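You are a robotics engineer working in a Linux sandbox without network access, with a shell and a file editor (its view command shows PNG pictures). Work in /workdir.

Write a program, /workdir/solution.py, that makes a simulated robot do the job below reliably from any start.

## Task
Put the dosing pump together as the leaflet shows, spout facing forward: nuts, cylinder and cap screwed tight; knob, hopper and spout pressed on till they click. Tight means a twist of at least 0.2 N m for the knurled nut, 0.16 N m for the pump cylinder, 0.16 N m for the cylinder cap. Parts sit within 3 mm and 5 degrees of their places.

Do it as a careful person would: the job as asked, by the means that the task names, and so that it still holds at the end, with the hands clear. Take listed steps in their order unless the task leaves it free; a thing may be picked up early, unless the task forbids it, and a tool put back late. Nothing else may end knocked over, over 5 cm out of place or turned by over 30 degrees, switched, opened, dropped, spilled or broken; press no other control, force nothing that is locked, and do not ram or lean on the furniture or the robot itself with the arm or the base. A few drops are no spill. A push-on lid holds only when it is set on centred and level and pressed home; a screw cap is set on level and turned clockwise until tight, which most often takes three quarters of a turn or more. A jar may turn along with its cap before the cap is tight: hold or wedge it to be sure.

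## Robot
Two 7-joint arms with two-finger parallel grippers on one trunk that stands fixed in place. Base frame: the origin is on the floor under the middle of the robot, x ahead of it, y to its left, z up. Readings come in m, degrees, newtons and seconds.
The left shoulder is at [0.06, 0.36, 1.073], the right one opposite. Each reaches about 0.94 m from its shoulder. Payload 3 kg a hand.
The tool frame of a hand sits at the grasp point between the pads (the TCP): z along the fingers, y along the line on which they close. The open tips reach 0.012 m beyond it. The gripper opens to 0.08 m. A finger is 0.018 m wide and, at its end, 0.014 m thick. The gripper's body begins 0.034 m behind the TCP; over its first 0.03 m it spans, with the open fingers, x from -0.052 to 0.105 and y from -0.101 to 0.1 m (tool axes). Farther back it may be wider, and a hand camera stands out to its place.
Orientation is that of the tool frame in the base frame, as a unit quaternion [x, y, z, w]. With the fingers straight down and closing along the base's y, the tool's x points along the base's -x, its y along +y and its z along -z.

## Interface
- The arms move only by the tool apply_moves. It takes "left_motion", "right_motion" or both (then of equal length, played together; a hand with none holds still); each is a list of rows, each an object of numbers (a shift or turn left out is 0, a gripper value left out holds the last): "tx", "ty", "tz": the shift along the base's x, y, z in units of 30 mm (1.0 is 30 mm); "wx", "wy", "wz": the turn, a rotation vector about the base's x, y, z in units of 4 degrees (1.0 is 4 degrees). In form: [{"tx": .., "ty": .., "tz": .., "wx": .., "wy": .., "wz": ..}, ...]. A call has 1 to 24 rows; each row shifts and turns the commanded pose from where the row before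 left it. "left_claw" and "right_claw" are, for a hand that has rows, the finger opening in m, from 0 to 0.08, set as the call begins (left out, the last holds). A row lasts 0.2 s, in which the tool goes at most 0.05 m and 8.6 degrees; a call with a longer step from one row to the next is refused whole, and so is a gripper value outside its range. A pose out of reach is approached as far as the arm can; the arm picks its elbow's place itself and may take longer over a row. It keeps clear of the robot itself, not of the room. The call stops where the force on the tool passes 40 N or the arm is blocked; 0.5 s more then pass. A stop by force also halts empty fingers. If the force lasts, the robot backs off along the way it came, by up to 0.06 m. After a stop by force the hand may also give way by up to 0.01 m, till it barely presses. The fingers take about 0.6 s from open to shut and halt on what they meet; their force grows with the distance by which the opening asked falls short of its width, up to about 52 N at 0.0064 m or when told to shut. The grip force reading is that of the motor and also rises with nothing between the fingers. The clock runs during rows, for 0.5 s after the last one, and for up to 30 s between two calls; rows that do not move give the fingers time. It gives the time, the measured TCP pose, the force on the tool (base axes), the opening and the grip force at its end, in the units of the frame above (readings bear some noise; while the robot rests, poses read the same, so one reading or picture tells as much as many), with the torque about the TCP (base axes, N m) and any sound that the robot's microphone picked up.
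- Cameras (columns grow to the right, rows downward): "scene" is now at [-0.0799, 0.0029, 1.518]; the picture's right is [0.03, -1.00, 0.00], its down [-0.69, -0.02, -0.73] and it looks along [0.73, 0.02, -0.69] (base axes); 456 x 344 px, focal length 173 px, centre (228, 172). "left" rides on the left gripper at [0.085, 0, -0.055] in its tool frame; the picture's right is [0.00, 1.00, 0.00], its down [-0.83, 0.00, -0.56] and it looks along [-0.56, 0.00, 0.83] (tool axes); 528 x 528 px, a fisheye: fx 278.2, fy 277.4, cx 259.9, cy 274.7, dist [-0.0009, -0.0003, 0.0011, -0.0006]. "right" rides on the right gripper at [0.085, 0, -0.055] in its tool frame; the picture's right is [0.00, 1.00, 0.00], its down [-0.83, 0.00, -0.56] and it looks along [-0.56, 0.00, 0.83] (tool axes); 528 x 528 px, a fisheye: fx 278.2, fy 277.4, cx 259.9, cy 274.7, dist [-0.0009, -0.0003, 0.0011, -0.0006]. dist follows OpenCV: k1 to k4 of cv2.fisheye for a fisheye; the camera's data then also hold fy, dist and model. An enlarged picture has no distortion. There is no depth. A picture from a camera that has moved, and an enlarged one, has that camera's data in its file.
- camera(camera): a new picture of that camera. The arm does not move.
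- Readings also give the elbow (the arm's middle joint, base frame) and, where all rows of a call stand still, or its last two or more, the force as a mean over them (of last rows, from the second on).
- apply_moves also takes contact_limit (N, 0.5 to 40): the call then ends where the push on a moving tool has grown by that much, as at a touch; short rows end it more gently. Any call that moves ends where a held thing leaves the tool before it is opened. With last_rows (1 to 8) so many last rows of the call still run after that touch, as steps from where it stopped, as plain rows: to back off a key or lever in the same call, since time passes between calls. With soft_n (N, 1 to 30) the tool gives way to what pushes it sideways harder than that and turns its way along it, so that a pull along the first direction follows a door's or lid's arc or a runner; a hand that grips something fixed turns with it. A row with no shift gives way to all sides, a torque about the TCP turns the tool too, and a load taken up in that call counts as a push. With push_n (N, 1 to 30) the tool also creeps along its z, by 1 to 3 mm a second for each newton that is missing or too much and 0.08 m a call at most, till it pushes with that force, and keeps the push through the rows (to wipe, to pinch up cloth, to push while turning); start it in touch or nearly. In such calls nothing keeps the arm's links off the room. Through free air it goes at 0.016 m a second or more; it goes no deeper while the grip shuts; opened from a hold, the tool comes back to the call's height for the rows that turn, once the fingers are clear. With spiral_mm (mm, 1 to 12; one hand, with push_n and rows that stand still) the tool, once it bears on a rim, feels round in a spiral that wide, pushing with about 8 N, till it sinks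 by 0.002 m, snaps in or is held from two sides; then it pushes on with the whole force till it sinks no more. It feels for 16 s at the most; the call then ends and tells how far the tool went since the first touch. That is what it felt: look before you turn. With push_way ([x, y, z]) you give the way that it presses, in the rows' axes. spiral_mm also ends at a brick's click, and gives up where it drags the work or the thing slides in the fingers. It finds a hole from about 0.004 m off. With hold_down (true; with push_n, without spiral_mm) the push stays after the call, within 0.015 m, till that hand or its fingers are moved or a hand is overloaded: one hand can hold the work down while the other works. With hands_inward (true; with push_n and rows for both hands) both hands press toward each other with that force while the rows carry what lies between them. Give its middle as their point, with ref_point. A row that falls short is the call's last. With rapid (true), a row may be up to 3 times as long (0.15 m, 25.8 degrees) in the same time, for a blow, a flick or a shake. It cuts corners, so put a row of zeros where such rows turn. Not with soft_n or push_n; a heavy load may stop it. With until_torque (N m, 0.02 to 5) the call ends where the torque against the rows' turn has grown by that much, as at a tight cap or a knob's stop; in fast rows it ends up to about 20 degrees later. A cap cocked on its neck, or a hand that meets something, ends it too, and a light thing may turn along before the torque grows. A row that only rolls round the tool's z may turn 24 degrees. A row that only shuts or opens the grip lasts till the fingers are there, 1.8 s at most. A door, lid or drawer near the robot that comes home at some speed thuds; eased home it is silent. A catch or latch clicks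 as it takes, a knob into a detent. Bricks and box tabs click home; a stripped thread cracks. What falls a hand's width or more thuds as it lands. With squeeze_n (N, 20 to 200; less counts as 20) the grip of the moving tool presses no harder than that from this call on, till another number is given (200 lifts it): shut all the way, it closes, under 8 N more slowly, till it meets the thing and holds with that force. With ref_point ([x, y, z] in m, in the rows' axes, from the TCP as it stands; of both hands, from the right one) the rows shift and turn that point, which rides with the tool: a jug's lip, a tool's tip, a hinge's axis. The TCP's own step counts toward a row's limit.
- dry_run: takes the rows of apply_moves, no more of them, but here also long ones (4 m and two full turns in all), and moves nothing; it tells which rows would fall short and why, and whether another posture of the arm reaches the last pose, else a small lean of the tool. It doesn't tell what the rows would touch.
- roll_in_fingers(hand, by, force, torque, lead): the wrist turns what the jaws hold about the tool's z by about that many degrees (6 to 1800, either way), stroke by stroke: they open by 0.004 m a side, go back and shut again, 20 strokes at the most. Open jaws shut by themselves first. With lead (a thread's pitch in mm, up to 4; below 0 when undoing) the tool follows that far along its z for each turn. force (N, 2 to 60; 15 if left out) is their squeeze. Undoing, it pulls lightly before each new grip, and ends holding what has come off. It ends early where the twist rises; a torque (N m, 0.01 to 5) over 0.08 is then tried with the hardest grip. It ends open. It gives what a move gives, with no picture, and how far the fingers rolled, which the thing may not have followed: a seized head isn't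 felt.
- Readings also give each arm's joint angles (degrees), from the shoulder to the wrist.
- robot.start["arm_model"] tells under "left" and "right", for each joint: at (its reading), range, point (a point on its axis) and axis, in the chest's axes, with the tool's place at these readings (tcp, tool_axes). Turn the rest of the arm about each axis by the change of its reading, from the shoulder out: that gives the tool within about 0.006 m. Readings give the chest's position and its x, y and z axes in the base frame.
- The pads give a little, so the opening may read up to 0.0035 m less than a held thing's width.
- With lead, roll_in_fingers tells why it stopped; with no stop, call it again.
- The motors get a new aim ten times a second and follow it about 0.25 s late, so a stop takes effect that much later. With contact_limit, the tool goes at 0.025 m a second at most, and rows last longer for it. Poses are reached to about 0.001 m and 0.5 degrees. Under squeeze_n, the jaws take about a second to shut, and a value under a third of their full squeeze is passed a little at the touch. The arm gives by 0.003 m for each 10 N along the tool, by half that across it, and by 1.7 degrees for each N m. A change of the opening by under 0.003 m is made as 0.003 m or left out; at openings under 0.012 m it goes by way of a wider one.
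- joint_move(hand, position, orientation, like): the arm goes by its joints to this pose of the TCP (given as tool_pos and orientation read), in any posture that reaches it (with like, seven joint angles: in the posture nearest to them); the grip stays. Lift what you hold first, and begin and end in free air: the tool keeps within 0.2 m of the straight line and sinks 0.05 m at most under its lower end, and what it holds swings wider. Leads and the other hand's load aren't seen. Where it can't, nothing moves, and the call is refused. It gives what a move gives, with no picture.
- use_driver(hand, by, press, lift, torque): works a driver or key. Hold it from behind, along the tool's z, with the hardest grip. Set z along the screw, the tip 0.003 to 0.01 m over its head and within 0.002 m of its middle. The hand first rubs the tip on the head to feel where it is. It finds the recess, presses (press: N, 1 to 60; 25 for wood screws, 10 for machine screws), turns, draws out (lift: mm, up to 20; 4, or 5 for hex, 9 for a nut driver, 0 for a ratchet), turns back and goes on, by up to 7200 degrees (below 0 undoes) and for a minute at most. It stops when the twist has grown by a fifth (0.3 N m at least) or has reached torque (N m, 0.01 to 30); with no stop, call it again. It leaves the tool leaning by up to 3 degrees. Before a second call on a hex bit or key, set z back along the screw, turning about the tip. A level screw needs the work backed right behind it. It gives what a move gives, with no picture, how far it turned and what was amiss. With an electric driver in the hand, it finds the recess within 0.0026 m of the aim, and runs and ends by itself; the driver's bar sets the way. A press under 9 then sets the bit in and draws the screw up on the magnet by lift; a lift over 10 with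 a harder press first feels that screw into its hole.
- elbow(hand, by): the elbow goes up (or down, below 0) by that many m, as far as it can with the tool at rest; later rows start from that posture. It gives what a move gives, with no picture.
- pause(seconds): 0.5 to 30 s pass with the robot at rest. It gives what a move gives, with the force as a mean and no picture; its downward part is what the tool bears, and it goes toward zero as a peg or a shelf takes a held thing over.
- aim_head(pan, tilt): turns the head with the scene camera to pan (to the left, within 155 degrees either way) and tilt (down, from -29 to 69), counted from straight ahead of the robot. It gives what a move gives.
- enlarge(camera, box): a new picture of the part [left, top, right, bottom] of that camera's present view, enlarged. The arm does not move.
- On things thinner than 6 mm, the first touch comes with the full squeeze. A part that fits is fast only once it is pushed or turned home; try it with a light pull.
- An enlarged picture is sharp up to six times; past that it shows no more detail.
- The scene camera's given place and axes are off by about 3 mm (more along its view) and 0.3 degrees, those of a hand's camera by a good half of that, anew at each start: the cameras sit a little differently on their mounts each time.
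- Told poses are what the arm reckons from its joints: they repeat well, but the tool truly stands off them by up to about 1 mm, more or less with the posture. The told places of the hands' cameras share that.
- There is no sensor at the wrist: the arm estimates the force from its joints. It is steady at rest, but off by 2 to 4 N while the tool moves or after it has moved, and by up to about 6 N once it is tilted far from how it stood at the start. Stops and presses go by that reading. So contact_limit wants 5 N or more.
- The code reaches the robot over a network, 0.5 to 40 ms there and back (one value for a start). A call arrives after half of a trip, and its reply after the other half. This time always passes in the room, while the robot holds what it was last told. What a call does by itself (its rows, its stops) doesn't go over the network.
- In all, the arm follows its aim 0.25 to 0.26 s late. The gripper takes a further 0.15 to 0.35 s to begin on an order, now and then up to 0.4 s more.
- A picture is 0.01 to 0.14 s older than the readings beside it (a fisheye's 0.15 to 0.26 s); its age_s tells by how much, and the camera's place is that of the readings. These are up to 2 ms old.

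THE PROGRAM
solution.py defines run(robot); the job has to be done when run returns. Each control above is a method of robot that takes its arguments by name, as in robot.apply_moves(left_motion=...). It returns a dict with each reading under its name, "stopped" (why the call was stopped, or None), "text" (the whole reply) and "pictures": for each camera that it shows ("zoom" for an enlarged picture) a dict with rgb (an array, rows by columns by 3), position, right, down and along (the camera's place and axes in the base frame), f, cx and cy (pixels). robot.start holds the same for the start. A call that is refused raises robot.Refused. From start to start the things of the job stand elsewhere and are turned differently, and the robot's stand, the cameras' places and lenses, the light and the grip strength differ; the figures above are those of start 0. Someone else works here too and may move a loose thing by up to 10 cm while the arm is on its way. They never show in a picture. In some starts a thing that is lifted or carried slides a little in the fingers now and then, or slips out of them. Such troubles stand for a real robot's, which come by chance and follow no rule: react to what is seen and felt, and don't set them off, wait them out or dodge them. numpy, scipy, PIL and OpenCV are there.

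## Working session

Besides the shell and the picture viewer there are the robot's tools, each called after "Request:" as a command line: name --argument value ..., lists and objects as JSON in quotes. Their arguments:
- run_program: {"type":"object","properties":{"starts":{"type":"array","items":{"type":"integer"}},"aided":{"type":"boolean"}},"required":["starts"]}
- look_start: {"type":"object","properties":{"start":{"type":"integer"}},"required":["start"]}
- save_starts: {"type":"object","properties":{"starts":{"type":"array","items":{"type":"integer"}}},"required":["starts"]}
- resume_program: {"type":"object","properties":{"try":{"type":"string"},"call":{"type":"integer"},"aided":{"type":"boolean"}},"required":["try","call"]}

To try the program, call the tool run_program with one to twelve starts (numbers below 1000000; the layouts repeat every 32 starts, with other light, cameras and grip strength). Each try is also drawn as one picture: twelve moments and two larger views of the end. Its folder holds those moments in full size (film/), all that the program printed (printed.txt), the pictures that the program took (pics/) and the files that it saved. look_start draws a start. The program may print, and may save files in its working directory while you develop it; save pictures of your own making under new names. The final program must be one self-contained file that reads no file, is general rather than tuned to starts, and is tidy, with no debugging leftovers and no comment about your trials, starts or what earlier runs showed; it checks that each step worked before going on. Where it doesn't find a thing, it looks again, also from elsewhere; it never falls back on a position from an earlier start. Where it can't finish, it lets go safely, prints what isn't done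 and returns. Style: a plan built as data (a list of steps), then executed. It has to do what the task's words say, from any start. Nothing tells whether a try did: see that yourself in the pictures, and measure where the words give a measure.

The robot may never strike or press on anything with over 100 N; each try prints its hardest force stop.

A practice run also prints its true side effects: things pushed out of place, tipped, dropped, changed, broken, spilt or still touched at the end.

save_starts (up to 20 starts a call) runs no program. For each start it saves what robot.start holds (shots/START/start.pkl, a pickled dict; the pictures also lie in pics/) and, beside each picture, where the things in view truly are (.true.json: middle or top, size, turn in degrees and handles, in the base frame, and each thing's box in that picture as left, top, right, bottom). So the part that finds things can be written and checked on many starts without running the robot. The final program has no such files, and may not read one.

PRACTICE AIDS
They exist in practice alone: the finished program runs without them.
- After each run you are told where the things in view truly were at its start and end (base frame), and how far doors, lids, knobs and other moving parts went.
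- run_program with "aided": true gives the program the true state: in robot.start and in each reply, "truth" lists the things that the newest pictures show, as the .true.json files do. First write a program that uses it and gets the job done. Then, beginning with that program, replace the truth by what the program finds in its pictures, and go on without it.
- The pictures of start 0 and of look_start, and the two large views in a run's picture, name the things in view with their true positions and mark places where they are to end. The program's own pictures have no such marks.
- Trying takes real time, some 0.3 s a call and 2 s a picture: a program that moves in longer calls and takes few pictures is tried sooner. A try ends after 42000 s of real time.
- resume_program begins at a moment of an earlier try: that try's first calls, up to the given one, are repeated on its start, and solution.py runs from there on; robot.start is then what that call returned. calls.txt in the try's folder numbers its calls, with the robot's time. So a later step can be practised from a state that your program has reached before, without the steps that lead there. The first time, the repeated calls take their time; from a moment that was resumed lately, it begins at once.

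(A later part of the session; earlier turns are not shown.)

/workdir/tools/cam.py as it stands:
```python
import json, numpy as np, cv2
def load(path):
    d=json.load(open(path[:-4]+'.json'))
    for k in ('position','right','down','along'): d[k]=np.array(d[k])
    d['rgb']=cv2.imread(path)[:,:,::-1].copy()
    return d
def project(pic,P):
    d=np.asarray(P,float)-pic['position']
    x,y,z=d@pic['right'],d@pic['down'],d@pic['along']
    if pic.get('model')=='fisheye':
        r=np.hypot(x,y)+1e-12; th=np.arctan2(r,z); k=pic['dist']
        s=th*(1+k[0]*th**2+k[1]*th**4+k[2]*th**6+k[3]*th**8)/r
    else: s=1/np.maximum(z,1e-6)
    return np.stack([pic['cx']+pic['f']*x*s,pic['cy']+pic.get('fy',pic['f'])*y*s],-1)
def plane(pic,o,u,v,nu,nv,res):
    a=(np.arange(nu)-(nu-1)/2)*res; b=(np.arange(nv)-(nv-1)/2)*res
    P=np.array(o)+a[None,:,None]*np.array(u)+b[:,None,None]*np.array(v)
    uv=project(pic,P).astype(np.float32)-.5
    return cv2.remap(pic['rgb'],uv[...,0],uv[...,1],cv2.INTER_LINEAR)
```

```bash
cd /workdir && sed -n 500,961p dev/p3_job.py
```

```text
def set_down(bench, hand):
    """Lets go of the hand's load on a free spot."""
    part, grip = hand.load.part, hand.load.grip
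    _, goal = way_down(bench, hand, part, grip, free_spots(bench, hand, part))
    if goal is None:
        raise Setback(f"the {part.kind} can't be set down")
    above = raised(frame(place_of(goal), pointing(heading(goal))), 80 * MM)
    bench.use(hand).travel(above)
    hand.travel(raised(goal, 20 * MM))
    hand.move(raised(goal, -MM), contact_limit=8, still=1)
    pose, hand.load = hand.pose @ grip, None
    if tilt_of(pose) < 45:
        pose = resting(part.model, np.r_[middle_of(part.model, pose)[:2], bench.floor(place_of(pose))], levelled(pose)[:3, :3])
    bench.loose.insert(0, Part(part.kind, pose, stray=True))
    hand.move(claw=hand.width + 12 * MM, still=1)
    clear = drawn_back(hand.aim, 35 * MM)
    hand.move(clear, raised(clear, 20 * MM + part.model.height))
    hand.travel(raised(frame(place_of(hand.aim), above[:3, :3]), 0))


def best_move(bench, part, posts):
    """The cost, the hand and the hold of the best way to take a part up and set it down better."""
    options = [(np.inf, None, None)]
    for hand in bench.hands:
        picks = []
        for holds in part.holds():
            poses = part.pose @ holds
            holds = holds[(poses[:, 2, 2] < -0.55) & (hand.reach_to_spare(poses) > 0)]
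            if len(holds):
                cost = cost_of_taking(bench, hand, part, holds, posts)
                picks.append((cost.min(), holds[np.argmin(cost)]))
        spots = free_spots(bench, hand, part) if picks else None
        for cost, hold in sorted(picks, key=lambda pick: pick[0]):
            if cost < min(2 * HOPELESS, *(option[0] for option in options)):
                grasp = drawn_back(hold, shortfall(bench, part, (part.pose @ hold)[None])[0])
                options.append((cost + way_down(bench, hand, part, inverse(grasp), spots)[0], hand, hold))
    return min(options, key=lambda option: option[0])


def rearrange(bench, part):
    """Sets down better a part that can't be mounted from where it lies, or else moves what is in its way."""
    cost, hand, hold = best_move(bench, part, bench.posts(part))
    options = [(cost, part, hand, hold)]
    for other in bench.loose if cost > 2 * HOPELESS else ():
        if other is not part and apart(place_of(other.pose), place_of(part.pose)) < 0.15:
            then = best_move(bench, part, bench.posts(part, other))[0]
            if then < cost - 15:
                first, hand, hold = best_move(bench, other, bench.posts(other))
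                options.append((first + then + 5, other, hand, hold))
    cost, chosen, hand, hold = min(options, key=lambda option: option[0])
    if cost > 4 * HOPELESS:
        bench.loose.remove(part)
        bench.misses.append(part)
        raise Setback(f"no hand gets at the {part.kind}")
    pick_up(bench, hand, chosen, hold)
    set_down(bench, hand)


# ---------------------------------------------------------------- steps

class Survey:
    """Calibrates the cameras and finds the trays, the parts and the stand."""

    def __str__(self):
        return "finding the parts"

    def do(self, bench):
        for hand, plates in ((bench.right, False), (bench.left, True)):
            bench.use(hand).travel(frame((0.72, 0.39 if plates else -0.22, 1.02), pointing(0)), claw=0.08)
            hand.calibrate()
            view = hand.view()
            bench.note_front(view)
            kinds = [kind for kind in GRIPS if bool(MODELS[kind].length) == plates]
            tray = bench.note_tray(hand, view)
            bench.scan(hand, kinds, around(place_of(tray), 0.14))
            bench.note_rests(tray)
        bench.find_stand()


class BringNear:
    """Draws the stand by its studs to where the arms can work on it with the tool upright.

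    Points of the table are complex numbers here. A stand that is pulled by one stud trails
    behind it like a cart, with TRAIL for its wheelbase."""
    TRAIL = 0.2
    SIDES = np.array([-1, 1])[:, None, None]
    WAYS = np.exp(1j * np.radians(np.arange(0, 360, 15)))[:, None]
    LENGTHS = np.arange(1, 11) * 0.02
    RIM = np.r_[np.add.outer((-60j, 60j), np.linspace(-120, 120, 13)).ravel(),
                np.add.outer((-120, 120), np.linspace(-40j, 40j, 5)).ravel()] * MM

    def __str__(self):
        return "bringing the stand within reach"

    def room(self, bench, centres, axes):
        """How far the stand keeps from the trays, from parts outside them and from tipping over the table's edge."""
        rim = centres[..., None] + axes[..., None] * self.RIM
        strays = [post for part in bench.loose if part.pose[2, 3] < TRAY for post in part.posts()]
        return np.min([15 * MM + 3 * (rim.real.min(-1) - bench.front)]
                      + [outside(tray, rim).min(-1) for tray in bench.trays.values()]
                      + [np.abs(rim - flat(post)).min(-1) - post[2] for post in strays], 0)

    @staticmethod
    def awkwardness(bench, cover, centres, axes):
        """The cost of working on the stand there: for reach and for turning the cover to fit it."""
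        left, right = bench.hands
        studs = np.max([np.abs(centres + u * MM * axes - flat(right.shoulder)) for u in (-STUD, STUD)], 0)
        rolls = [np.angle(axis / (centre - flat(left.shoulder)), deg=True) + 45
                 for centre, axis in ((centres, axes), (flat(place_of(cover)), flat(cover[:, 0])))]
        return (lack(-studs, -0.775, 5 * MM) + lack(-np.abs(centres - flat(left.shoulder)), -0.77, 5 * MM)
                + np.min([strain(rolls[0] + flip) + strain(rolls[1] + flip) for flip in (0, 180)], 0))

    def pulls(self, bench, centre, axis):
        """Where each pull (by side, way and length) takes the stand, and what it costs."""
        end = axis * self.SIDES
        angle = np.angle(end / self.WAYS)
        after = self.WAYS * np.exp(2j * np.arctan(np.tan(angle / 2) * np.exp(-self.LENGTHS / self.TRAIL)))
        start = centre + STUD * MM * end
        finish = start + self.WAYS * self.LENGTHS
        centres, axes = finish - STUD * MM * after, after * self.SIDES
        wanted = min(15 * MM, self.room(bench, np.array(centre), np.array(axis)))
        tightest = np.minimum.accumulate(self.room(bench, centres, axes), -1)
        stretch = np.min([np.maximum(np.abs(start - flat(hand.shoulder)), np.abs(finish - flat(hand.shoulder)))
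                          for hand in bench.hands], 0)
        cost = (3 + 8 * self.LENGTHS + lack(tightest, wanted, 4 * MM) + lack(-stretch, -0.785, 4 * MM)
                + lack(-np.abs(angle), -1.8, 0.2))
        return np.stack([centres, axes, cost], -1).reshape(-1, 3)

    def best_pull(self, bench):
        """The stud and the shift that begin the best way of up to three pulls; None if the stand may stay."""
        cover = bench.find("cover").pose
        centre, axis = flat(place_of(bench.stand)), flat(bench.stand[:, 0])
        least, choice = self.awkwardness(bench, cover, centre, axis), None
        ends = self.pulls(bench, centre, axis)
        firsts = np.arange(len(ends))
        for pulls_left in (2, 1, 0):
            costs, awkward = ends[:, 2].real, self.awkwardness(bench, cover, ends[:, 0], ends[:, 1])
            index = np.argmin(costs + awkward)
            if costs[index] + awkward[index] < least:
                least, choice = costs[index] + awkward[index], firsts[index]
            order = [i for i in np.argsort(costs + 0.3 * np.sqrt(awkward))[:20000] if costs[i] + 3 < least]
            if not order or not pulls_left:
                break
            cells = np.round(ends[order, 0] / 0.025) + 1000 * np.round(np.angle(ends[order, 1]) / 0.2)
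            order = np.array(order)[np.sort(np.unique(cells, return_index=True)[1])[:150]]
            ends = np.vstack([self.pulls(bench, *ends[i, :2]) + (0, 0, costs[i]) for i in order])
            firsts = np.repeat(firsts[order], len(ends) // len(order))
        if choice is None:
            return None
        side, way, length = np.unravel_index(choice, (2, len(self.WAYS), len(self.LENGTHS)))
        shift = self.WAYS[way, 0] * self.LENGTHS[length]
        return STUD * self.SIDES[side, 0, 0], np.array([shift.real, shift.imag, 0])

    @staticmethod
    def pull(bench, u, shift):
        stud, posts = place_of(bench.site(u, 60)), bench.posts()
        posts = posts[np.linalg.norm(posts[:, :2] - stud[:2], axis=1) > MM]
        poses = np.array([frame(stud, pointing(yaw)) for yaw in range(0, 360, 10)])
        across = np.abs(poses[:, :3, 0] @ shift) / np.linalg.norm(shift)
        costs = np.array([np.max([hand.drawbacks(frame(share * shift) @ poses, 0.04, posts) for share in (0, 0.5, 1)], 0)
                          + 2 * across + np.abs(hand.roll(poses) - hand.wrist) / 200 + 2 * (hand is not bench.busy)
                          for hand in bench.hands])
        which, index = np.unravel_index(np.argmin(costs), costs.shape)
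        hand = bench.use(bench.hands[which])
        hand.travel(raised(poses[index], 60 * MM), claw=0.04)
        bench.measure_stand(hand, stud + lattice((-60, 60), (-60, 60), (-46, 19)))
        grasp = frame(place_of(bench.site(u, 60)), poses[index, :3, :3])
        if hand.move(raised(grasp, 40 * MM), grasp, contact_limit=8):
            raise Setback("the fingers met something on the way to the stud")
        hand.close_on(7.5 * MM, 200)
        hand.move(raised(grasp, 8 * MM), frame(shift + 8 * MM * UP) @ grasp, contact_limit=36)
        hand.move(frame((*hand.aim[:2, 3], grasp[2, 3]), grasp[:3, :3]), stride=4 * MM)
        hand.move(claw=0.04, still=1)
        bench.stand = frame(place_of(hand.pose) - place_of(grasp)) @ bench.stand
        hand.rise(45 * MM)

    def do(self, bench):
        for _ in range(6):
            pull = self.best_pull(bench)
            if pull is None:
                return
            self.pull(bench, *pull)
            bench.find_stand()


def hand_over(bench, part, height, width, above=35):
    """Brings a hand upright over a fitted part and measures the stand there.

    Gives the hand, and its pose with the TCP on the part's axis at this height (mm) over the table."""
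    u = part.pose[0, 3] / MM
    poses = np.array([frame(place_of(bench.site(u, height)), pointing(yaw)) for yaw in range(0, 360, 5)])
    watched = moved(bench.stand @ part.pose, UP * part.model.height)
    costs = np.array([hand.drawbacks(poses, width, bench.posts(part), watched)
                      + np.abs(hand.roll(poses) - hand.wrist) / 100 + 5 * (hand is not bench.busy)
                      for hand in bench.hands])
    which, index = np.unravel_index(np.argmin(costs), costs.shape)
    if costs.min() > 2 * HOPELESS:
        raise Setback(f"no hand gets at the {part.kind}")
    hand = bench.use(bench.hands[which])
    hand.travel(raised(poses[index], above * MM), claw=width)
    bench.measure_stand(hand, part.model.box(bench.stand @ part.pose, 18 * MM), without=part)
    return hand, frame(place_of(bench.site(u, height)), poses[index, :3, :3])


def push_down(bench, part, depths):
    """Pushes on a fitted part with the fingertips, by these further depths (mm) or till it clicks."""
    top = (part.pose[2, 3] + part.model.height) / MM
    hand, pose = hand_over(bench, part, top + 12, max(0, GRIPS[part.kind].width - 16) * MM)
    hand.settle(raised(pose, 12 * MM))
    hand.clicked, bias = False, hand.force
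    hand.rise(-16 * MM, contact_limit=8)
    for depth in depths:
        giving = np.clip(hand.force - bias, -10, 10) * (0.15 * MM, 0.15 * MM, 0)
        if hand.clicked or hand.move(frame(giving - depth * MM * UP) @ hand.aim, stride=9 * MM, firmly=True):
            break
    hand.move(frame((*hand.aim[:2, 3], pose[2, 3] + 35 * MM), hand.aim[:3, :3]), still=2)
    hand.resume_aim()
    return hand.clicked


class Press:
    """Presses a part on till it clicks."""

    def __str__(self):
        return "pressing it on"

    def do(self, bench, part):
        part.fast = part.fast or push_down(bench, part, (4, 4, 4, 3, 9))
        if not part.fast:
            raise Setback(f"the {part.kind} didn't click")


@dataclass
class Screw:
    """Runs a part down its thread in long strokes of the wrist, then tightens it to the torque."""
    height: float   # of the TCP over the table, mm
    degrees: float  # about how far it turns
    pitch: float
    torque: float
    STROKE = 264

    def __str__(self):
        return "screwing it tight"

    def do(self, bench, part):
        opening = (GRIPS[part.kind].width + 10) * MM
        hand, pose = hand_over(bench, part, self.height, opening)
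        hand.move(raised(pose, 25 * MM))
        hand.settle(pose)
        back = hand.wrist - self.STROKE / 2
        for _ in range(int(self.degrees / self.STROKE) + 2):
            hand.spin(back, claw=opening)
            back = -self.STROKE
            if hand.spin(self.STROKE, claw=0, squeeze_n=22, until_torque=0.45):
                break
        hand.spin(hand.wrist, claw=opening)
        tight = any(hand.screw_home(self.torque, self.pitch) for _ in range(3))
        hand.rise(40 * MM, claw=opening, still=2)
        hand.resume_aim()
        if not tight:
            raise Setback(f"the {part.kind} didn't come tight")


@dataclass
class Mount:
    """Brings a part to its place; heights are those of its foot over the table, in mm."""
    kind: str
    u: float        # its place along the stand
    entry: float    # where it meets what guides it
    release: float  # where it is let go
    home: float     # where it ends
    finish: object = None
    pin: str = ""   # the pin that it is aimed at, if it goes over one
    slack: float = 2.5  # how far over its home it may stay

    def __str__(self):
        side = "" if self.u == 0 else " on the IN side" if self.u < 0 else " on the OUT side"
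        return f"setting the {self.kind} in{side}" + (f" and {self.finish}" if self.finish else "")

    def choose(self, bench, part):
        """The cost, the hand, its hold and the part's turn at its place that have the fewest drawbacks."""
        grip, posts = GRIPS[self.kind], bench.posts(part)
        options = [(np.inf,)]
        for hand in () if part.fallen else bench.hands:
            for holds in part.holds():
                picks, places = part.pose @ holds, bench.site(self.u, self.release) @ holds
                if min(hand.reach_to_spare(picks).max(), hand.reach_to_spare(places).max()) < 0:
                    continue
                picking = cost_of_taking(bench, hand, part, holds, posts) + abs(lean_of(holds[0])) / 12
                placing = hand.drawbacks(places, (grip.width + 10) * MM, posts, place_of(bench.site(self.u, self.entry)))
                cost = picking[:, None] + placing + np.abs(hand.roll(picks)[:, None] - hand.roll(places)) / 100
                i, j = np.unravel_index(np.argmin(cost), cost.shape)
                options.append((cost[i, j], hand, holds[i], holds[j] @ inverse(holds[i])))
        return min(options, key=lambda option: option[0])

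    def take(self, bench):
        for _ in range(4):
            part = bench.find(self.kind)
            cost, *choice = self.choose(bench, part)
            if cost < 2 * HOPELESS:
                hand, hold, turning = choice
                pick_up(bench, hand, part, hold)
                hand.load.goal = frame((self.u * MM, 0, self.release * MM)) @ turning
                return hand
            rearrange(bench, part)
        raise Setback(f"no hand can take the {self.kind} to its place")

    def aim(self, bench, hand):
        """Carries the part over its place, and measures both; gives the part's pose at the entry."""
        load, model = hand.load, MODELS[self.kind]
        entry = raised(load.goal, (self.entry - self.release) * MM)
        hover = raised(bench.stand @ entry, 25 * MM)
        if model.length:
            hover = min((hover @ frame((0, side * 65 * MM, -8 * MM)) for side in (-1, 1)),
                        key=lambda pose: apart(place_of(pose), hand.shoulder))
        hand.travel(hover @ inverse(load.grip))
        bench.measure_load(hand)
        if model.length:
            picture = bench.measure_stand(hand, model.box(bench.site(0, 14), 30 * MM))
        else:
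            picture = bench.measure_stand(hand, moved(bench.stand @ entry, lattice((-32, 32), (-32, 32), -8)))
        entry = bench.stand @ entry
        if self.pin:
            pin = min((bench.site(u, self.entry) for u in ((-STUD, STUD) if model.length else [self.u])),
                      key=lambda pose: apart(place_of(pose), picture.eye))
            tip = fit(picture, group([PINS[self.pin]]), pin, (1.5 * MM, 1.5 * MM, 0.03 * MM, 0.3, 0.3, 1e-3),
                      2 * MM, bench.screens(hand))
            if tip.support > 0.35:
                entry[:2, 3] += tip.pose[:2, 3] - pin[:2, 3]
        return entry

    def lower(self, bench, hand, pose, height):
        """Lowers the part from a pose to a height (mm), and wiggles it off what it catches on.

        Gives the pose into which its guides have led it, or None if it stays caught."""
        part, bottom, caught = hand.load.part, TABLE + height * MM, pose[2, 3]

        def tool_at(z):
            return frame((*pose[:2, 3], z), pose[:3, :3]) @ inverse(hand.load.grip)

        for radius, swinging in ((2, True), (2, False), (3, True), (3, False), (0, False)):
            hand.move(tool_at(bottom - 1.2 * MM), contact_limit=14 if part.model.length else 9, still=1)
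            if part.model.length:
                bench.measure_load(hand)
            now = hand.pose @ hand.load.grip
            spine = moved(now, part.spine())
            highest, low_end = spine[:, 2].max(), spine[np.argmin(spine[:, 2])]
            if highest < caught - 1.5 * MM:
                pose, caught = levelled(now), highest
            if highest < bottom + 1.8 * MM:
                return pose
            if radius:
                hand.move(tool_at(highest + 0.5 * MM), contact_limit=25)
                one_end_in = highest > low_end[2] + 2.5 * MM
                hand.wiggle(4 * MM, radius * MM, low_end if swinging and one_end_in else None, contact_limit=25)
        return None

    def set_in(self, bench):
        hand = bench.busy
        if hand.load and (hand.load.goal is None or hand.load.tries == 2):
            set_down(bench, hand)
        if not hand.load:
            hand = self.take(bench)
        hand.load.tries += 1
        entry, plate = self.aim(bench, hand), MODELS[self.kind].length > 0
        if plate:
            hand.move(raised(entry, 17 * MM) @ inverse(hand.load.grip))
        hand.settle(raised(entry, 4 * MM) @ inverse(hand.load.grip))
        hand.clicked, pose = False, entry
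        for height in (*(STUD_STAGES if plate else ()), self.release):
            pose = self.lower(bench, hand, pose, height)
            if pose is None:
                hand.rise(entry[2, 3] + 8 * MM - (hand.pose @ hand.load.grip)[2, 3], contact_limit=25)
                raise Setback(f"the {self.kind} didn't go in")
        part = Part(self.kind, hand.load.goal, hand.clicked)
        bench.fitted.append(part)
        hand.load = None
        hand.move(claw=hand.width + 10 * MM, still=1)
        hand.rise((110 if plate else 35) * MM, still=2)
        hand.resume_aim()
        return part

    def check(self, bench, part):
        """Makes sure that the part is at home; else it counts as loose, or as lost."""
        hand = bench.busy
        part.pose[2, 3] = self.home * MM
        bench.measure_stand(hand, part.model.box(bench.stand @ part.pose, 18 * MM), without=part)
        seen = bench.inspect(hand, part)
        if seen is None:
            bench.fitted.remove(part)
            bench.last_seen[self.kind] = place_of(bench.stand @ part.pose)
            raise Setback(f"the {self.kind} is not at its place")
        if moved(seen, part.spine())[:, 2].max() > TABLE + (self.home + self.slack) * MM:
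            if not self.finish:
                bench.fitted.remove(part)
                bench.loose.insert(0, Part(self.kind, seen))
            raise Setback(f"the {self.kind} sits too high")

    def do(self, bench):
        part = next((part for part in bench.fitted if part.kind == self.kind and abs(part.pose[0, 3] - self.u * MM) < MM), None)
        if part is None:
            part = self.set_in(bench)
        elif not self.finish:
            hand_over(bench, part, self.entry + 30, 0.08, 70 if part.model.length else 0)
        if self.finish:
            self.finish.do(bench, part)
        self.check(bench, part)


NUT = Screw(height=84, degrees=2200, pitch=1.25, torque=0.3)
PLAN = [
    Survey(),
    BringNear(),
    Mount("block", 0, entry=79, release=14, home=14, pin="stud"),
    Mount("seat", -PORT, entry=44, release=38, home=26),
    Mount("seat", PORT, entry=44, release=38, home=26),
    Mount("ball", -PORT, entry=47, release=47, home=32),
    Mount("ball", PORT, entry=47, release=47, home=32),
    Mount("gasket", 0, entry=79, release=55.5, home=44, pin="stud", slack=9),
    Mount("cover", 0, entry=79, release=47, home=47, pin="stud"),
    Mount("nut", -STUD, entry=79, release=75, home=67, finish=NUT, pin="stud"),
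    Mount("nut", STUD, entry=79, release=75, home=67, finish=NUT, pin="stud"),
    Mount("cylinder", 0, entry=67, release=61, home=57, finish=Screw(height=128, degrees=720, pitch=1.5, torque=0.25)),
    Mount("piston", 0, entry=133, release=72, home=72),
    Mount("cap", 0, entry=172, release=128, home=124, pin="rod",
          finish=Screw(height=144, degrees=720, pitch=1.5, torque=0.25)),
    Mount("knob", 0, entry=172, release=165, home=164, finish=Press(), pin="rod"),
    Mount("hopper", -PORT, entry=67, release=58, home=57, finish=Press()),
    Mount("spout", PORT, entry=67, release=58, home=57, finish=Press()),
]
ATTEMPTS = 10


def carry_out(step, bench, refused):
    """Does a step, with further attempts after setbacks; tells whether it is done."""
    for attempt in range(ATTEMPTS):
        try:
            if attempt:
                bench.recover()
            step.do(bench)
            return True
        except (Setback, refused) as trouble:
            print(f"Setback in {step}: {trouble}")
    return False


def run(robot):
    bench = Bench(robot)
    remaining = list(PLAN)
    while remaining and carry_out(remaining[0], bench, robot.Refused):
        print(f"Done: {remaining.pop(0)}")
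    for step in remaining:
        print(f"Not done: {step}")
    try:
        if remaining:
            bench.recover()
        if bench.busy and bench.busy.load:
            set_down(bench, bench.busy)
        bench.use(None)
    except (Setback, robot.Refused) as trouble:
        print(f"Not done: taking the hands away ({trouble})")
```

```bash
cd /workdir && cat dev/hook.py; cat tools/rep.py; cat tools/t_scan.py; cat dev/x16.py; cat tools/dev.sh tools/mk.sh
```

```text
# ================================================================ development hook (not part of the final program)
import os, pickle, time as _time
np.set_printoptions(precision=4, suppress=True, linewidth=200)
_LOG = open("log.txt", "w", buffering=1)
_G = dict(n=0, t=0.0, truth=None, pic=0, bench=None, fits=[], picture=None, depth=0)
print_ = print
def log(*a):
    _log_fits(); print_(f"[{_G['n']:4d} {_G['t']:6.1f}]", *a, file=_LOG)
def _mm(v, d=1): return np.round(np.asarray(v, float) / MM, d).tolist()

class Spy:
    def __init__(self, robot): self._r = robot; self.start = robot.start; self.Refused = robot.Refused
    def __getattr__(self, name):
        f = getattr(self._r, name)
        def call(**kw):
            _G['n'] += 1
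            try: reply = f(**kw)
            except self.Refused as e:
                log('REFUSED', name, e); raise
            if 'truth' in reply and name in ('camera', 'enlarge'): _G['truth'] = reply['truth']
            if name in ('camera', 'enlarge'):
                _G['data'] = reply['pictures']['zoom' if name == 'enlarge' else kw['camera']]
                return reply
            t0, _G['t'] = _G['t'], reply.get('t', _G['t'])
            side = kw.get('hand') or ('left' if 'left_motion' in kw else 'right')
            rows = kw.get(side + '_motion', [])
            opts = {k.replace(side + '_', ''): (round(v, 4) if isinstance(v, float) else v) for k, v in kw.items() if not k.endswith('_motion') and k != 'hand'}
            pose = frame(reply[side + '_tool_pos'], Rotation.from_quat(reply[side + '_orientation']).as_matrix())
            extra = [l[:260] for l in reply['text'].split('\n') if l.strip() and not l.startswith(('t:', 'left_', 'right_', 'left joints', 'right joints', 'chest', 'head'))]
            log(f"  {side[0].upper()} {name[:5]} r{len(rows)} dt{_G['t'] - t0:.1f}", opts or '', _mm(pose[:3, 3]), f"y{heading(pose):.0f} l{lean_of(pose):.0f} q7 {reply[side + '_joint angles'][6]:.0f} ez{reply[side + '_elbow'][2]:.2f}",
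                'F', reply[side + '_force'], f"w{reply[side + '_width'] / MM:.1f}", *extra)
            return reply
        return call

def _state(b):
    P = lambda p: (p.kind, p.pose.copy(), p.fast, p.stray, p.snags)
    return dict(stand=b.stand, loose=[P(p) for p in b.loose], fitted=[P(p) for p in b.fitted], last_seen=dict(b.last_seen), trays=dict(b.trays), front=b.front, misses=[P(p) for p in b.misses], terraces=list(b.terraces), stand_moved=b.stand_moved,
                busy=b.busy and b.busy.side,
                hands=[dict({k: v for k, v in h.__dict__.items() if k not in ('robot', 'bench', 'lens', 'load')}, lens=dict(h.lens.__dict__, rgb=np.zeros((528, 528, 0))),
                            load=h.load and (P(h.load.part), h.load.grip, h.load.goal)) for h in b.hands])
def _restore(robot, s):
    b = Bench.__new__(Bench); hs = []
    for d in s['hands']:
        h = Hand.__new__(Hand); h.__dict__.update(d); h.robot, h.bench = robot, b
        h.lens = Picture.__new__(Picture); h.lens.__dict__.update(d['lens'])
        h.load = d['load'] and Load(Part(*d['load'][0]), *d['load'][1:]); hs.append(h)
    b.hands = b.left, b.right = tuple(hs)
    b.busy = s['busy'] and getattr(b, s['busy'])
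    b.stand, b.last_seen, b.trays, b.front = s['stand'], s['last_seen'], s['trays'], s['front']
    b.misses, b.stand_moved, b.terraces = [Part(*p) for p in s.get('misses', []) if len(p) > 2], s.get('stand_moved', False), s.get('terraces', [])
    b.loose, b.fitted = [Part(*p) for p in s['loose']], [Part(*p) for p in s['fitted']]
    return b

def _flush():
    _log_fits()
    p = _G['picture']
    if p is None: return
    im = np.clip(p.rgb * 175, 0, 255).astype(np.uint8)[:, :, ::-1].copy()
    raw = im.copy()
    for model, seen, hidden, points in _G['fits']:
        for q in p.project(points): cv2.circle(im, tuple(np.round(q).astype(int).tolist()), 1, (255, 0, 255) if seen.support > .3 else (0, 200, 255), -1)
    cv2.imwrite(f"v/{_G['pic']:03d}.jpg", im, [1, 85])
    _G['picture'], _G['fits'] = None, []

def _watch(name):
    old = getattr(Hand, name)
    def new(self, *a):
        _flush()
        p = old(self, *a)
        _G['pic'] += 1; _G['picture'] = p
        d = dict(_G['data']); d['rgb'] = cv2.imencode('.png', np.asarray(d['rgb']), [16, 1])[1]
        pickle.dump(dict(data=d, pose=p.pose, side=self.side, state=_state(_G['bench']), truth=_G['truth'], n=_G['n']), open(f"v/{_G['pic']:03d}.pkl", 'wb'))
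        log(f"picture {_G['pic']} {self.side} {name} f{p.focal[0]:.0f}")
        return p
    setattr(Hand, name, new)
_watch('view'); _watch('closeup')

def _true(kind, near):
    ts = [t for t in _G['truth'] or [] if t['name'].split()[-1].rstrip('0123456789_') == kind or t['name'].split()[1:2] == [kind]]
    return min(ts, key=lambda t: apart(t['centre'], near)) if ts else None
def _against(kind, pose):
    t = _true(kind, place_of(pose))
    if t is None: return ''
    m = MODELS[kind]
    c = moved(pose, (0, -0.0205 if kind == 'spout' else 0, m.height / 2))
    return f"| err {_mm(c[:2] - t['centre'][:2])} z {_mm(pose[2, 3] - t['foot_top_z'][0])} yaw {wrapped(yaw_of(pose) - t['yaw'], m.period) if m.period else 0:.1f} tilt {t.get('tilt')}"

_fit = fit
_BEST = {}
def _log_fits():
    for kind, (score, text, drawn) in _BEST.items():
        print_(f"[{_G['n']:4d} {_G['t']:6.1f}]", text, file=_LOG)
        if drawn[0] is _G['picture']:
            p, model, seen, hidden = drawn
            _G['fits'].append((model, seen, hidden, moved(seen.pose, outline(p, model, seen.pose, hidden)[0])))
    _BEST.clear()
def fit(picture, model, guess, spread=None, slide=3 * MM, hidden=None, axes=None):
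    seen = _fit(picture, model, guess, spread, slide, hidden, axes)
    kind = next((k for k, m in MODELS.items() if m.shapes is model.shapes), None)
    if kind is None and model.shapes[0] is MODELS['stand']: kind = 'stand'
    score = seen.score if _G['depth'] else seen.support
    if (score > 0.2 or not _G['depth']) and score >= _BEST.get(kind, [0])[0]:
        _BEST[kind] = (score, f"    fit {kind} sup {seen.support:.2f} col {seen.colour:.2f} at {_mm(place_of(seen.pose))} yaw {yaw_of(seen.pose):.1f} tilt {tilt_of(seen.pose):.1f} shift {_mm(place_of(seen.pose) - place_of(guess))} "
                       + (_against(kind, seen.pose) if kind and kind != 'tray' else ''), (picture, model, seen, hidden))
    return seen
def _deep(f):
    def g(*a, **k):
        _G['depth'] += 1
        try: return f(*a, **k)
        finally: _G['depth'] -= 1
    return g
detect, detect_stray, fit_fallen = _deep(detect), _deep(detect_stray), _deep(fit_fallen)
_best_move, _set_down, _choose = best_move, set_down, Mount.choose
def best_move(bench, part, posts):
    t = _time.process_time(); r = _best_move(bench, part, posts)
    log(f"plan move {part.kind} tilt {tilt_of(part.pose):.0f} at {_mm(middle_of(part.model, part.pose), 0)} cost {r[0]:.1f}",
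        r[1] and f"{r[1].side} lean {lean_of(part.pose @ r[2]):.0f} heading {heading(part.pose @ r[2]):.0f} waist {r[2][2, 3] / MM:.0f}", f"cpu {_time.process_time() - t:.1f}")
    return r
def set_down(bench, hand):
    log('set down', hand.load.part.kind); _set_down(bench, hand); log('is down', _mm(place_of(bench.loose[0].pose), 0), f"tilt {tilt_of(bench.loose[0].pose):.0f}")
def _choose_logged(self, bench, part):
    r = _choose(self, bench, part); log(f"plan mount {part.kind} tilt {tilt_of(part.pose):.0f} cost {r[0]:.1f}"); return r
Mount.choose = _choose_logged

_print = print
def print(*a, **k):
    _print(*a, **k)
    if 'file' not in k: log('>>>', *a)

_carry_out = carry_out
def carry_out(step, bench, refused):
    _G['bench'] = bench
    index = next(i for i, s in enumerate(_FULL) if s is step)
    pickle.dump(dict(_state(bench), step=index, n=_G['n']), open(f"s{index:02d}.pkl", 'wb'))
    log(f"=== step {index}: {step}   cpu {_time.process_time():.0f} wall {_time.time() - _G['t0']:.0f}")
    return _carry_out(step, bench, refused)

_FULL, _run, _Bench = list(PLAN), run, Bench
def run(robot):
    global Bench
    os.makedirs('v', exist_ok=True); _G['t0'] = _time.time()
    spy = Spy(robot)
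    if RESUME:
        s = pickle.load(open(RESUME, 'rb')); _G['n'] = s['n']
        b = _restore(spy, s); Bench = lambda robot: b
        PLAN[:] = PLAN[s['step']:LAST]
    else:
        PLAN[:] = PLAN[:LAST]
    try: _run(spy)
    finally:
        _flush(); log(f"end cpu {_time.process_time():.0f} wall {_time.time() - _G['t0']:.0f}")
RESUME, LAST = None, None
# replay helpers: load a picture saved by the hook
exec(open('/workdir/tools/whole.py').read())
_h=open('/workdir/dev/hook.py').read()
exec(_h[_h.index('def _restore'):_h.index('def _flush')])
def shot(run,n):
    d=pickle.load(open(glob.glob(f'/workdir/runs/{run}/v/{n:03d}.pkl')[0] if isinstance(n,int) else n,'rb'))
    d['data']['rgb']=cv2.imdecode(d['data']['rgb'],1)
    b=_restore(None,d['state']); h=getattr(b,d['side'])
    return Picture(d['data'],d['pose'],h.white),b,h,d['truth']
exec(open('/workdir/tools/whole.py').read())
class R: pass
for i in sorted(map(int,os.listdir('/workdir/data/survey'))):
    fs=sorted(glob.glob(f'/workdir/data/survey/{i}/*.png')); D=[load(f) for f in fs]
    r=R(); r.start=pickle.load(open(f'/workdir/shots/{i}/start.pkl','rb')); b=Bench(r); T=things(i)
    L=Picture(D[0],white=white(D[0])); W=Picture(D[1],white=white(D[1])); Z=Picture(D[2],white=white(D[1]))
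    b.left.pose=frame((.70,.32,1.04),pointing(0)); b.right.pose=frame((.72,-.2,1.0),pointing(0))
    b.left.view=lambda:L; b.right.view=lambda:W; b.right.closeup=lambda p:Z
    out=f'{i:2d}'; t0=time.process_time()
    for hand,plates in ((b.right,False),(b.left,True)):
        v=hand.view(); b.note_front(v); t=b.note_tray(hand,v); c=flat(t); sc=fit(v,MODELS['tray'],b.trays[hand.side],hidden=hand.hides)
        kinds=[k for k in GRIPS if bool(MODELS[k].length)==plates]
        mid=np.mean([true_pose(x)[:2,3] for x in T if x['name'].split()[1] in kinds],0)
        out+=f' front {b.front:.3f} tray {sc.support:.2f} {sc.colour:.2f} yaw {wrapped(yaw_of(b.trays[hand.side])-[x for x in T if x['name'].split()[1]==('block' if plates else 'spout')][0]['yaw'],180):.1f} off {np.array([c.real,c.imag])-mid}'
        b.scan(hand,kinds,around((c.real,c.imag),.14))
    print(out,'%.1fs'%(time.process_time()-t0))
    o=''
    for p in b.loose:
        tr=min((true_pose(t) for t in T if t['name'].split()[1]==p.kind),key=lambda q:apart(q[:2,3],p.pose[:2,3]))
        o+=f' {p.kind[:4]} {apart(tr[:2,3],p.pose[:2,3])*1e3:.0f}'+(f'/{wrapped(yaw_of(p.pose)-yaw_of(tr),p.model.period):.0f}' if p.model.period else '')
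    print('  ',len(b.loose),o)
# practice experiment: let go of every part mid-carry, note how it lies, take pictures
def _truth_of(kind, near):
    ts = [t for t in _G['truth'] if kind in t['name'].split()[-1]]
    return min(ts, key=lambda t: apart(t['centre'], near)) if ts else None
def _run(robot):
    bench = Bench(robot); _G['bench'] = bench
    Survey().do(bench)
    rng = np.random.default_rng(int(abs(bench.stand[0, 3]) * 1e6))
    bench.stand_true = bench.stand.copy()
    spots = []
    for step in [s for s in _FULL[2:] if MODELS[s.kind].length] + [s for s in _FULL[2:] if not MODELS[s.kind].length]:
        try:
            true_stand = bench.stand
            bench.stand = upright((0.66, 0.03, TABLE), 0); 
            choice = step.choose(bench, bench.find(step.kind)); bench.stand = true_stand
            step.choose = lambda *a, c=choice: c
            hand = step.take(bench)
            start = hand.aim.copy()
            way = np.array([0.66, 0.03]) - start[:2, 3]; way /= np.linalg.norm(way)
            lift = max(35, step.entry + 0 if rng.random() < .5 else 60) * MM
            s = rng.uniform(0, lift + 0.09) if rng.random() < .6 else rng.uniform(0, lift)
            def at(s): return frame((*(way * max(0, s - lift)), min(s, lift))) @ start
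            hand.move(at(min(s, lift)), at(s))
            hand.load = None
            hand.move(at(s + 0.03), claw=hand.width + 8 * MM, still=2)
            spot = place_of(hand.pose)
            hand.rise(max(0.02, 1.0 - hand.aim[2, 3]), still=3)
            hand.view()
            t = _truth_of(step.kind, spot)
            print('DROP', step.kind, f'lift {min(s, lift) / MM + 20:.0f} side {max(0, s - lift) / MM:.0f}', t and (_mm(np.array(t['centre'])[:2] - start[:2, 3], 0), t['tilt'], t['foot_top_z']))
            if t: spots.append((step.kind, np.array(t['centre'])))
        except (Setback, robot.Refused) as e:
            bench.stand = true_stand
            print('skip', step.kind, str(e)[:60])
            for h in bench.hands: h.load = None
            bench.busy.rise(0.05, claw=.06)
    for spot in [(0.7, -0.3), (0.82, -0.2), (0.72, -0.05), (0.75, 0.35)]:
        hand = bench.overlook(spot); hand.view()
        area = around(spot, 0.17); area[0] = np.clip(area[0], bench.front, 1.0)
        halves = [[(low, (low + high) / 2), ((low + high) / 2, high)] for low, high in area]
        if spot[1] < 0.2:
            for xs in halves[0]:
                for ys in halves[1]: hand.closeup(lattice(*(np.array([xs, ys]) + (-0.02, 0.02)) / MM, np.array([TABLE, TRAY + .06]) / MM))
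    for kind, c in spots:
        hand = bench.use(bench.left if c[1] > 0.15 else bench.right)
        way = c[:2] - hand.shoulder[:2]; far = np.linalg.norm(way)
        hand.travel(frame((*c[:2], 0.88), pointing(np.degrees(np.arctan2(way[1], way[0])), 0 if far < .78 else 25)), claw=0.08)
        hand.closeup(c + lattice((-1, 1), (-1, 1), 0) * (130 if MODELS[kind].length else 60))
        log('CLOSE', kind)
#!/bin/bash
# dev.sh [last_step] [resume_pickle]
cd /workdir; cat dev/p1_vision.py dev/p2_arm.py dev/p3_job.py dev/hook.py > solution.py
[ -n "$1" ] && echo "LAST = $1" >> solution.py
[ -n "$2" ] && echo "RESUME = '$2'" >> solution.py
python3 -c "import ast;ast.parse(open('/workdir/solution.py').read())"
#!/bin/bash
# mk.sh files... -> solution.py
cat "$@" > /workdir/solution.py
```

```bash
cd /workdir && cat tools/whole.py; sed -i 's/t=b.note_tray(hand,v); c=flat(t);/t=b.note_tray(hand,v); c=flat(place_of(t));/; s/b.scan(hand,kinds,around((c.real,c.imag),.14))/b.scan(hand,kinds,around((c.real,c.imag),.14)); b.note_rests(t)/' tools/t_scan.py; ls data/survey; time python3 tools/t_scan.py 2>&1 | cut -c1-220
```

```text
import sys,glob,time,os; sys.path.insert(0,'/workdir/tools')
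from cam import load
from kin import things,pickle
for f in ('p1_vision','p2_arm','p3_job'): exec(compile(open(f'/workdir/dev/{f}.py').read(),f,'exec'))
np.set_printoptions(precision=3,suppress=True,linewidth=200)
def white(d):
    p=Picture(d,white=(1,1,1)); im,ok=p.plan(np.arange(.58,.9,.004),p.eye[1]+np.arange(-.3,.3,.004),TABLE)
    im=im[ok]; L=im.sum(1); return np.median(im[L>np.median(L)],0)
def true_pose(t):
    c=np.array(t['centre']); n=t['name'].split()[1]
    if n=='spout': c=c+turn('z',t['yaw'])@[0,0.0205,0]
    return upright([c[0],c[1],t['foot_top_z'][0] if n!='spout' else .745],t['yaw'] if MODELS[n].period else 0)
def draw(p,model,pose,im=None,hidden=None,k=1):
    if im is None: im=cv2.resize(np.clip(p.rgb*175,0,255).astype(np.uint8),None,fx=k,fy=k,interpolation=cv2.INTER_CUBIC)
    for q in p.project(moved(pose,outline(p,model,pose,hidden)[0])): cv2.circle(im,tuple(np.round((q+.5)*k-.5).astype(int).tolist()),1,(255,0,255),-1)
    return im
1
13
2
21
23
28
30
4
5
8
9
 1 front 0.567 tray 0.54 0.82 yaw 0.5 off [ 0.    -0.005] front 0.570 tray 0.69 0.60 yaw 0.3 off [ 0.    -0.002] 10.8s
   14  knob 2 spou 4/1 seat 2 seat 1 pist 3 cyli 1 cap 1 nut 3 nut 3 ball 3 ball 3 bloc 2/0 gask 3/0 cove 3/0
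 2 front 0.528 tray 0.48 0.66 yaw 0.1 off [0.002 0.009] front 0.519 tray 0.58 0.85 yaw -0.1 off [-0.002  0.004] 9.8s
   15  hopp 6 knob 4 spou 4/-4 seat 3 seat 4 pist 5 cyli 3 cap 3 nut 6 nut 6 ball 6 ball 4 bloc 4/-0 gask 3/-0 cove 3/-0
 4 front 0.525 tray 0.57 0.88 yaw 0.5 off [-0.002 -0.005] front 0.516 tray 0.61 0.74 yaw -0.3 off [-0.005 -0.003] 9.8s
   15  hopp 1 knob 1 spou 1/0 seat 0 seat 0 pist 1 cyli 1 cap 1 nut 1 nut 1 ball 1 ball 1 bloc 3/-0 gask 3/-0 cove 3/-0
 5 front 0.522 tray 0.61 0.88 yaw -0.1 off [-0.005 -0.004] front 0.519 tray 0.56 0.74 yaw 0.0 off [-0.001 -0.002] 9.8s
   15  hopp 2 knob 2 spou 2/0 seat 2 seat 2 pist 1 cyli 1 cap 2 nut 3 nut 2 ball 3 ball 3 bloc 2/-0 gask 2/-0 cove 3/-0
 8 front 0.567 tray 0.45 0.79 yaw -0.2 off [-0.002 -0.001] front 0.573 tray 0.62 0.80 yaw 0.4 off [-0.002  0.003] 10.2s
   15  hopp 3 knob 3 spou 3/1 seat 2 seat 3 pist 3 cyli 3 cap 3 nut 2 nut 3 ball 2 ball 3 bloc 1/0 gask 1/0 cove 1/0
 9 front 0.522 tray 0.48 0.88 yaw 0.2 off [-0.004  0.002] front 0.516 tray 0.56 0.71 yaw 0.3 off [-0.008  0.   ] 10.7s
   15  hopp 2 knob 2 spou 3/-1 seat 2 seat 1 pist 3 cyli 2 cap 2 nut 3 nut 2 ball 3 ball 3 bloc 3/0 gask 3/0 cove 4/0
13 front 0.570 tray 0.65 0.82 yaw -0.2 off [-0.006 -0.004] front 0.570 tray 0.56 0.66 yaw 0.1 off [-0.007 -0.006] 10.2s
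   15  hopp 2 knob 1 spou 2/1 seat 1 seat 1 pist 2 cyli 2 cap 2 nut 1 nut 2 ball 3 ball 2 bloc 5/0 gask 4/0 cove 3/0
21 front 0.525 tray 0.57 0.90 yaw 0.3 off [-0.003 -0.002] front 0.522 tray 0.62 0.72 yaw -0.3 off [-0.002  0.003] 10.0s
   15  hopp 0 knob 1 spou 1/1 seat 2 seat 1 pist 0 cyli 2 cap 2 nut 1 nut 1 ball 2 ball 1 bloc 2/0 gask 2/0 cove 2/0
23 front 0.570 tray 0.64 0.89 yaw -0.1 off [-0.002 -0.007] front 0.567 tray 0.59 0.76 yaw -0.2 off [0.002 0.001] 10.7s
   15  hopp 3 knob 3 spou 3/0 seat 2 seat 2 pist 3 cyli 3 cap 3 nut 3 nut 3 ball 2 ball 3 bloc 0/-0 gask 0/-0 cove 0/-0
28 front 0.573 tray 0.61 0.78 yaw 0.1 off [-0.    -0.007] front 0.570 tray 0.48 0.80 yaw 0.2 off [0.003 0.   ] 10.7s
   15  hopp 2 knob 3 spou 3/0 seat 4 seat 4 pist 3 cyli 3 cap 4 nut 4 nut 4 ball 6 ball 5 bloc 1/0 gask 1/0 cove 2/0
30 front 0.573 tray 0.41 0.90 yaw 0.2 off [-0.    -0.003] front 0.567 tray 0.65 0.71 yaw 0.1 off [0.001 0.001] 11.6s
   15  hopp 4 knob 4 spou 4/-0 seat 3 seat 3 pist 4 cyli 5 cap 3 nut 4 nut 3 ball 3 ball 3 bloc 1/0 gask 1/0 cove 1/0
real	1m56.785s
user	1m55.770s
sys	0m0.393s
```

```bash
cd /workdir && cat tools/t_plan.py; cat tools/kin.py | head -40; ls runs | tail -30; ls tools
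```

```text
exec(open('/workdir/tools/whole.py').read())
import io,contextlib
TRUE_L=float(os.environ.get('TL',.2))
class Mock:
    class Refused(Exception): pass
    def __init__(s,i):
        s.start=pickle.load(open(f'/workdir/shots/{i}/start.pkl','rb')); s.r={k:v for k,v in s.start.items() if k!='pictures'}; s.t=0; s.T=things(i); s.notes=[]; s.calls=0
        s.P={h:frame(s.r[h+'_tool_pos'],Rotation.from_quat(s.r[h+'_orientation']).as_matrix()) for h in ('left','right')}
        s.stand=true_pose([t for t in s.T if 'stand' in t['name']][0]); s.stud=None; s.worst={}; s.drags=[]; s.spun=0
    def w(s,k,v):
        if v<s.worst.get(k,(9e9,))[0]: s.worst[k]=(v,s.step)
    def apply_moves(s,**k):
        side='left' if 'left_motion' in k else 'right'; h=getattr(s.b,side); rows=k[side+'_motion']; assert 1<=len(rows)<=24; s.calls+=1
        stopped=None
        if side+'_claw' in k:
            c=k[side+'_claw']
            if c==0:
                near=min([(apart(p.pose[:2,3],s.P[side][:2,3]),GRIPS[p.kind].width) for p in s.b.loose]+[(apart(moved(s.stand,[u*MM,0,0]),s.P[side][:2,3]),7.5) for u in (-93,93)])
                c=near[1]*MM if near[0]<.008 and 'until_torque' not in k else 0.0
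                s.stud=c==7.5*MM
            else: s.stud=False
            s.r[side+'_width']=c; s.t+=.6
        for r in rows:
            v=np.array([r.get(x,0) for x in ROW_KEYS],float); sh=v[:3]*.03; ro=v[3:]*4
            assert np.linalg.norm(sh)<=.05 and (np.linalg.norm(ro)<=8.6 or (abs(ro[2])<=24.001 and not sh.any()))
            s.t+=max(.2,np.linalg.norm(sh)/.025 if 'contact_limit' in k else 0)
            P=s.P[side]
            if s.stud and np.hypot(*sh[:2])>1e-4:
                c=flat(s.stand[:2,3]); a=flat(s.stand[:2,0]); g=flat(P[:2,3]); sd=np.sign(((g-c)/a).real); w=flat(sh)/abs(flat(sh))
                e=w*np.exp(2j*np.arctan(np.tan(np.angle(a*sd/w)/2)*np.exp(-abs(flat(sh))/TRUE_L))); c=c+.093*a*sd+flat(sh)-.093*e
                s.stand=upright((c.real,c.imag,TABLE),np.degrees(np.angle(e*sd))); s.w('tray',BringNear().room(s.b,np.array(c),np.array(e))*1e3)
            s.P[side]=P=frame(P[:3,3]+sh,Rotation.from_rotvec(np.radians(ro)).as_matrix()@P[:3,:3])
            s.w('reach',h.reach_to_spare(P)*1e3); s.w('roll',164-abs(h.roll(P)))
            posts=s.b.posts(); posts=posts[np.hypot(*(posts[:,:2]-P[:2,3]).T)>.012]
            if len(posts) and not s.stud: s.w('gap',gaps(moved(P,BODY_POINTS),posts)*1e3)
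            s.w('leaf',(.92-moved(P,BODY_POINTS)[:,0].max())*1e3)
        s.t+=.5
        s.r[side+'_tool_pos']=P[:3,3]; s.r[side+'_orientation']=Rotation.from_matrix(P[:3,:3]).as_quat(); s.r[side+'_joint angles']=[0]*6+[h.roll(P)*h.sign-45]
        r=dict(s.r,stopped=None)
        if 'contact_limit' not in k and len(rows)==1 and -.2<rows[0].get('tz',0)<-.1 and s.r[side+'_width']<.04 and not h.load:
            r['heard']='snap'
        return r
    def roll_in_fingers(s,**k): s.t+=13; return dict(s.r,stopped='torque asked for')
def go(i):
    m=Mock(i); b=m.b=Bench(m); log=[]
    Hand.calibrate=lambda s:None; Hand.view=lambda s:None
    b.note_front=lambda p:setattr(b,'front',FRONT[i])
    def note_tray(hand,p):
        if hand.side=='left': q=true_pose([t for t in m.T if 'gasket' in t['name']][0])
        else: q=upright(true_pose([t for t in m.T if 'knob' in t['name']][0])[:3,3],[t for t in m.T if 'spout' in t['name']][0]['yaw'])@frame((-.033,0,0))
        b.trays[hand.side]=q; return q[:3,3]
    b.note_tray=note_tray
    b.scan=lambda h,kinds,a:b.loose.extend(Part(t['name'].split()[1],true_pose(t)) for t in m.T if t['name'].split()[1] in kinds)
    def find_stand():
        next(b.lookouts((.75,.06) if b.stand is None else place_of(b.stand))); b.stand=m.stand.copy(); m.drags.append((*m.stand[:2,3].round(3).tolist(),round(yaw_of(m.stand))))
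    b.find_stand=find_stand; b.measure_loose=b.measure_load=b.measure_stand=lambda *a,**k:None; b.measure_fitted=lambda h,p:p.pose
    globals()['fit']=lambda *a,**k:Sighting(a[2],0,0)
    old=Mount.choose
    def choose(self,bench,part):
        c=old(self,bench,part); h,hold,tu=c; pl=bench.site(self.u,self.release)@tu@hold
        cost=h.drawbacks((part.pose@hold)[None],GRIPS[part.kind].opening*MM,bench.posts(part))[0],h.drawbacks(pl[None],(GRIPS[part.kind].width+10)*MM,bench.posts(part))[0]
        if max(cost)>4.5 or abs(lean_of(hold))>25: log.append(f'{part.kind[:4]}:{h.side[0]}{lean_of(hold):.0f}/{cost[0]:.0f}/{cost[1]:.0f}')
        return c
    Mount.choose=choose; t0=time.process_time()
    for st in PLAN:
        m.step=getattr(st,'kind',type(st).__name__)[:4]
        try: st.do(b)
        except Setback as e: log.append(f'FAIL {m.step} {e}'); break
    Mount.choose=old
    studs=max(apart(moved(m.stand,[u,0,0]),b.right.shoulder) for u in (-.093,.093))
    over=FRONT[i]-(m.stand[0,3]-.12*abs(m.stand[0,0])-.06*abs(m.stand[1,0]))
    print(i,f't{m.t:.0f} cpu{time.process_time()-t0:.0f} n{len(m.drags)-1}',m.drags[0],m.drags[-1],f'R{studs:.3f} ov{over*1e3:.0f}',' '.join(f'{k}{v[0]:.0f}({v[1]})' for k,v in m.worst.items()),*log)
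FRONT={}
for i in range(32):
    d=pickle.load(open(f'/workdir/shots/{i}/start.pkl','rb'))['pictures']['scene']; p=Picture(d,white=(1,1,1))
    im,_=p.plan(np.array([.49,.50,.535,.55,.59,.6]),np.arange(-.1,.1,.005),TABLE); v=np.median(im.sum(-1),1)
    FRONT[i]=.52 if abs(v[2:4].mean()-v[4:].mean())<abs(v[2:4].mean()-v[:2].mean()) else .57
if __name__=='__main__':
    for i in (map(int,sys.argv[1:]) if sys.argv[1:] else range(32)): go(i)
import pickle, json, numpy as np
from scipy.spatial.transform import Rotation as Rot
def things(i):
    T={}
    for c in ['scene','left','right']:
        for t in json.load(open(f'/workdir/shots/{i}/pics/000_{c}.true.json'))['things']:
            T[(t['name'],tuple(t['centre']))]=t
    return list(T.values())
if __name__=='__main__':
  for i in range(32):
    T=things(i)
    L=np.array([.06,.36]);R=np.array([.06,-.36])
    st=[t for t in T if t['name']=='pump stand'][0]
    c=np.array(st['centre'][:2]); u=np.array([np.cos(np.radians(st['yaw'])),np.sin(np.radians(st['yaw']))])
    d=lambda p,S:np.linalg.norm(np.array(p[:2])-S)
    s=f"{i:2d} standL {d(c,L):.2f} ({d(c+.09*u,L):.2f},{d(c-.09*u,L):.2f}) R {d(c,R):.2f} ({d(c+.09*u,R):.2f},{d(c-.09*u,R):.2f}) |"
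    for n,S in [('valve block',L),('pump cylinder',R),('pump piston',R),('pump hopper',R),('cylinder cap',R),('piston knob',R),('pump spout',R)]:
        t=[t for t in T if t['name']==n][0]
        s+=f" {n.split()[1]} {d(t['centre'],S):.2f}"
    cap=[t for t in T if t['name']=='cylinder cap'][0]; a=np.radians(cap['yaw']+90)
    M=np.array([[np.cos(a),np.sin(a)],[-np.sin(a),np.cos(a)]])
    print(s, ''.join(t['name'].split()[1][:2]+str(np.round(M@(np.array(t['centre'][:2])-cap['centre'][:2])/[.066,.076]).astype(int).tolist()).replace(' ','') for t in T[4:]), T[-1]['yaw']-cap['yaw'])
027_start0
028_start0
028_start1
028_start2
028_start3
029_start10
029_start11
029_start12
029_start4
029_start5
029_start6
029_start7
029_start9
030_start10
030_start4
030_start6
030_start9
031_start9
032_start10
032_start4
032_start6
032_start9
033_start1
033_start13
033_start25
033_start8
034_start2
034_start3
034_start5
034_start7
cam.py
common.py
dev.sh
fits.py
hough.py
ik.py
inhand.py
kin.py
lg.sh
mk.sh
mont.py
rep.py
slides.py
t_ball.py
t_cal.py
t_detect.py
t_fallen.py
t_load.py
t_plan.py
t_scan.py
t_stand.py
whole.py
```

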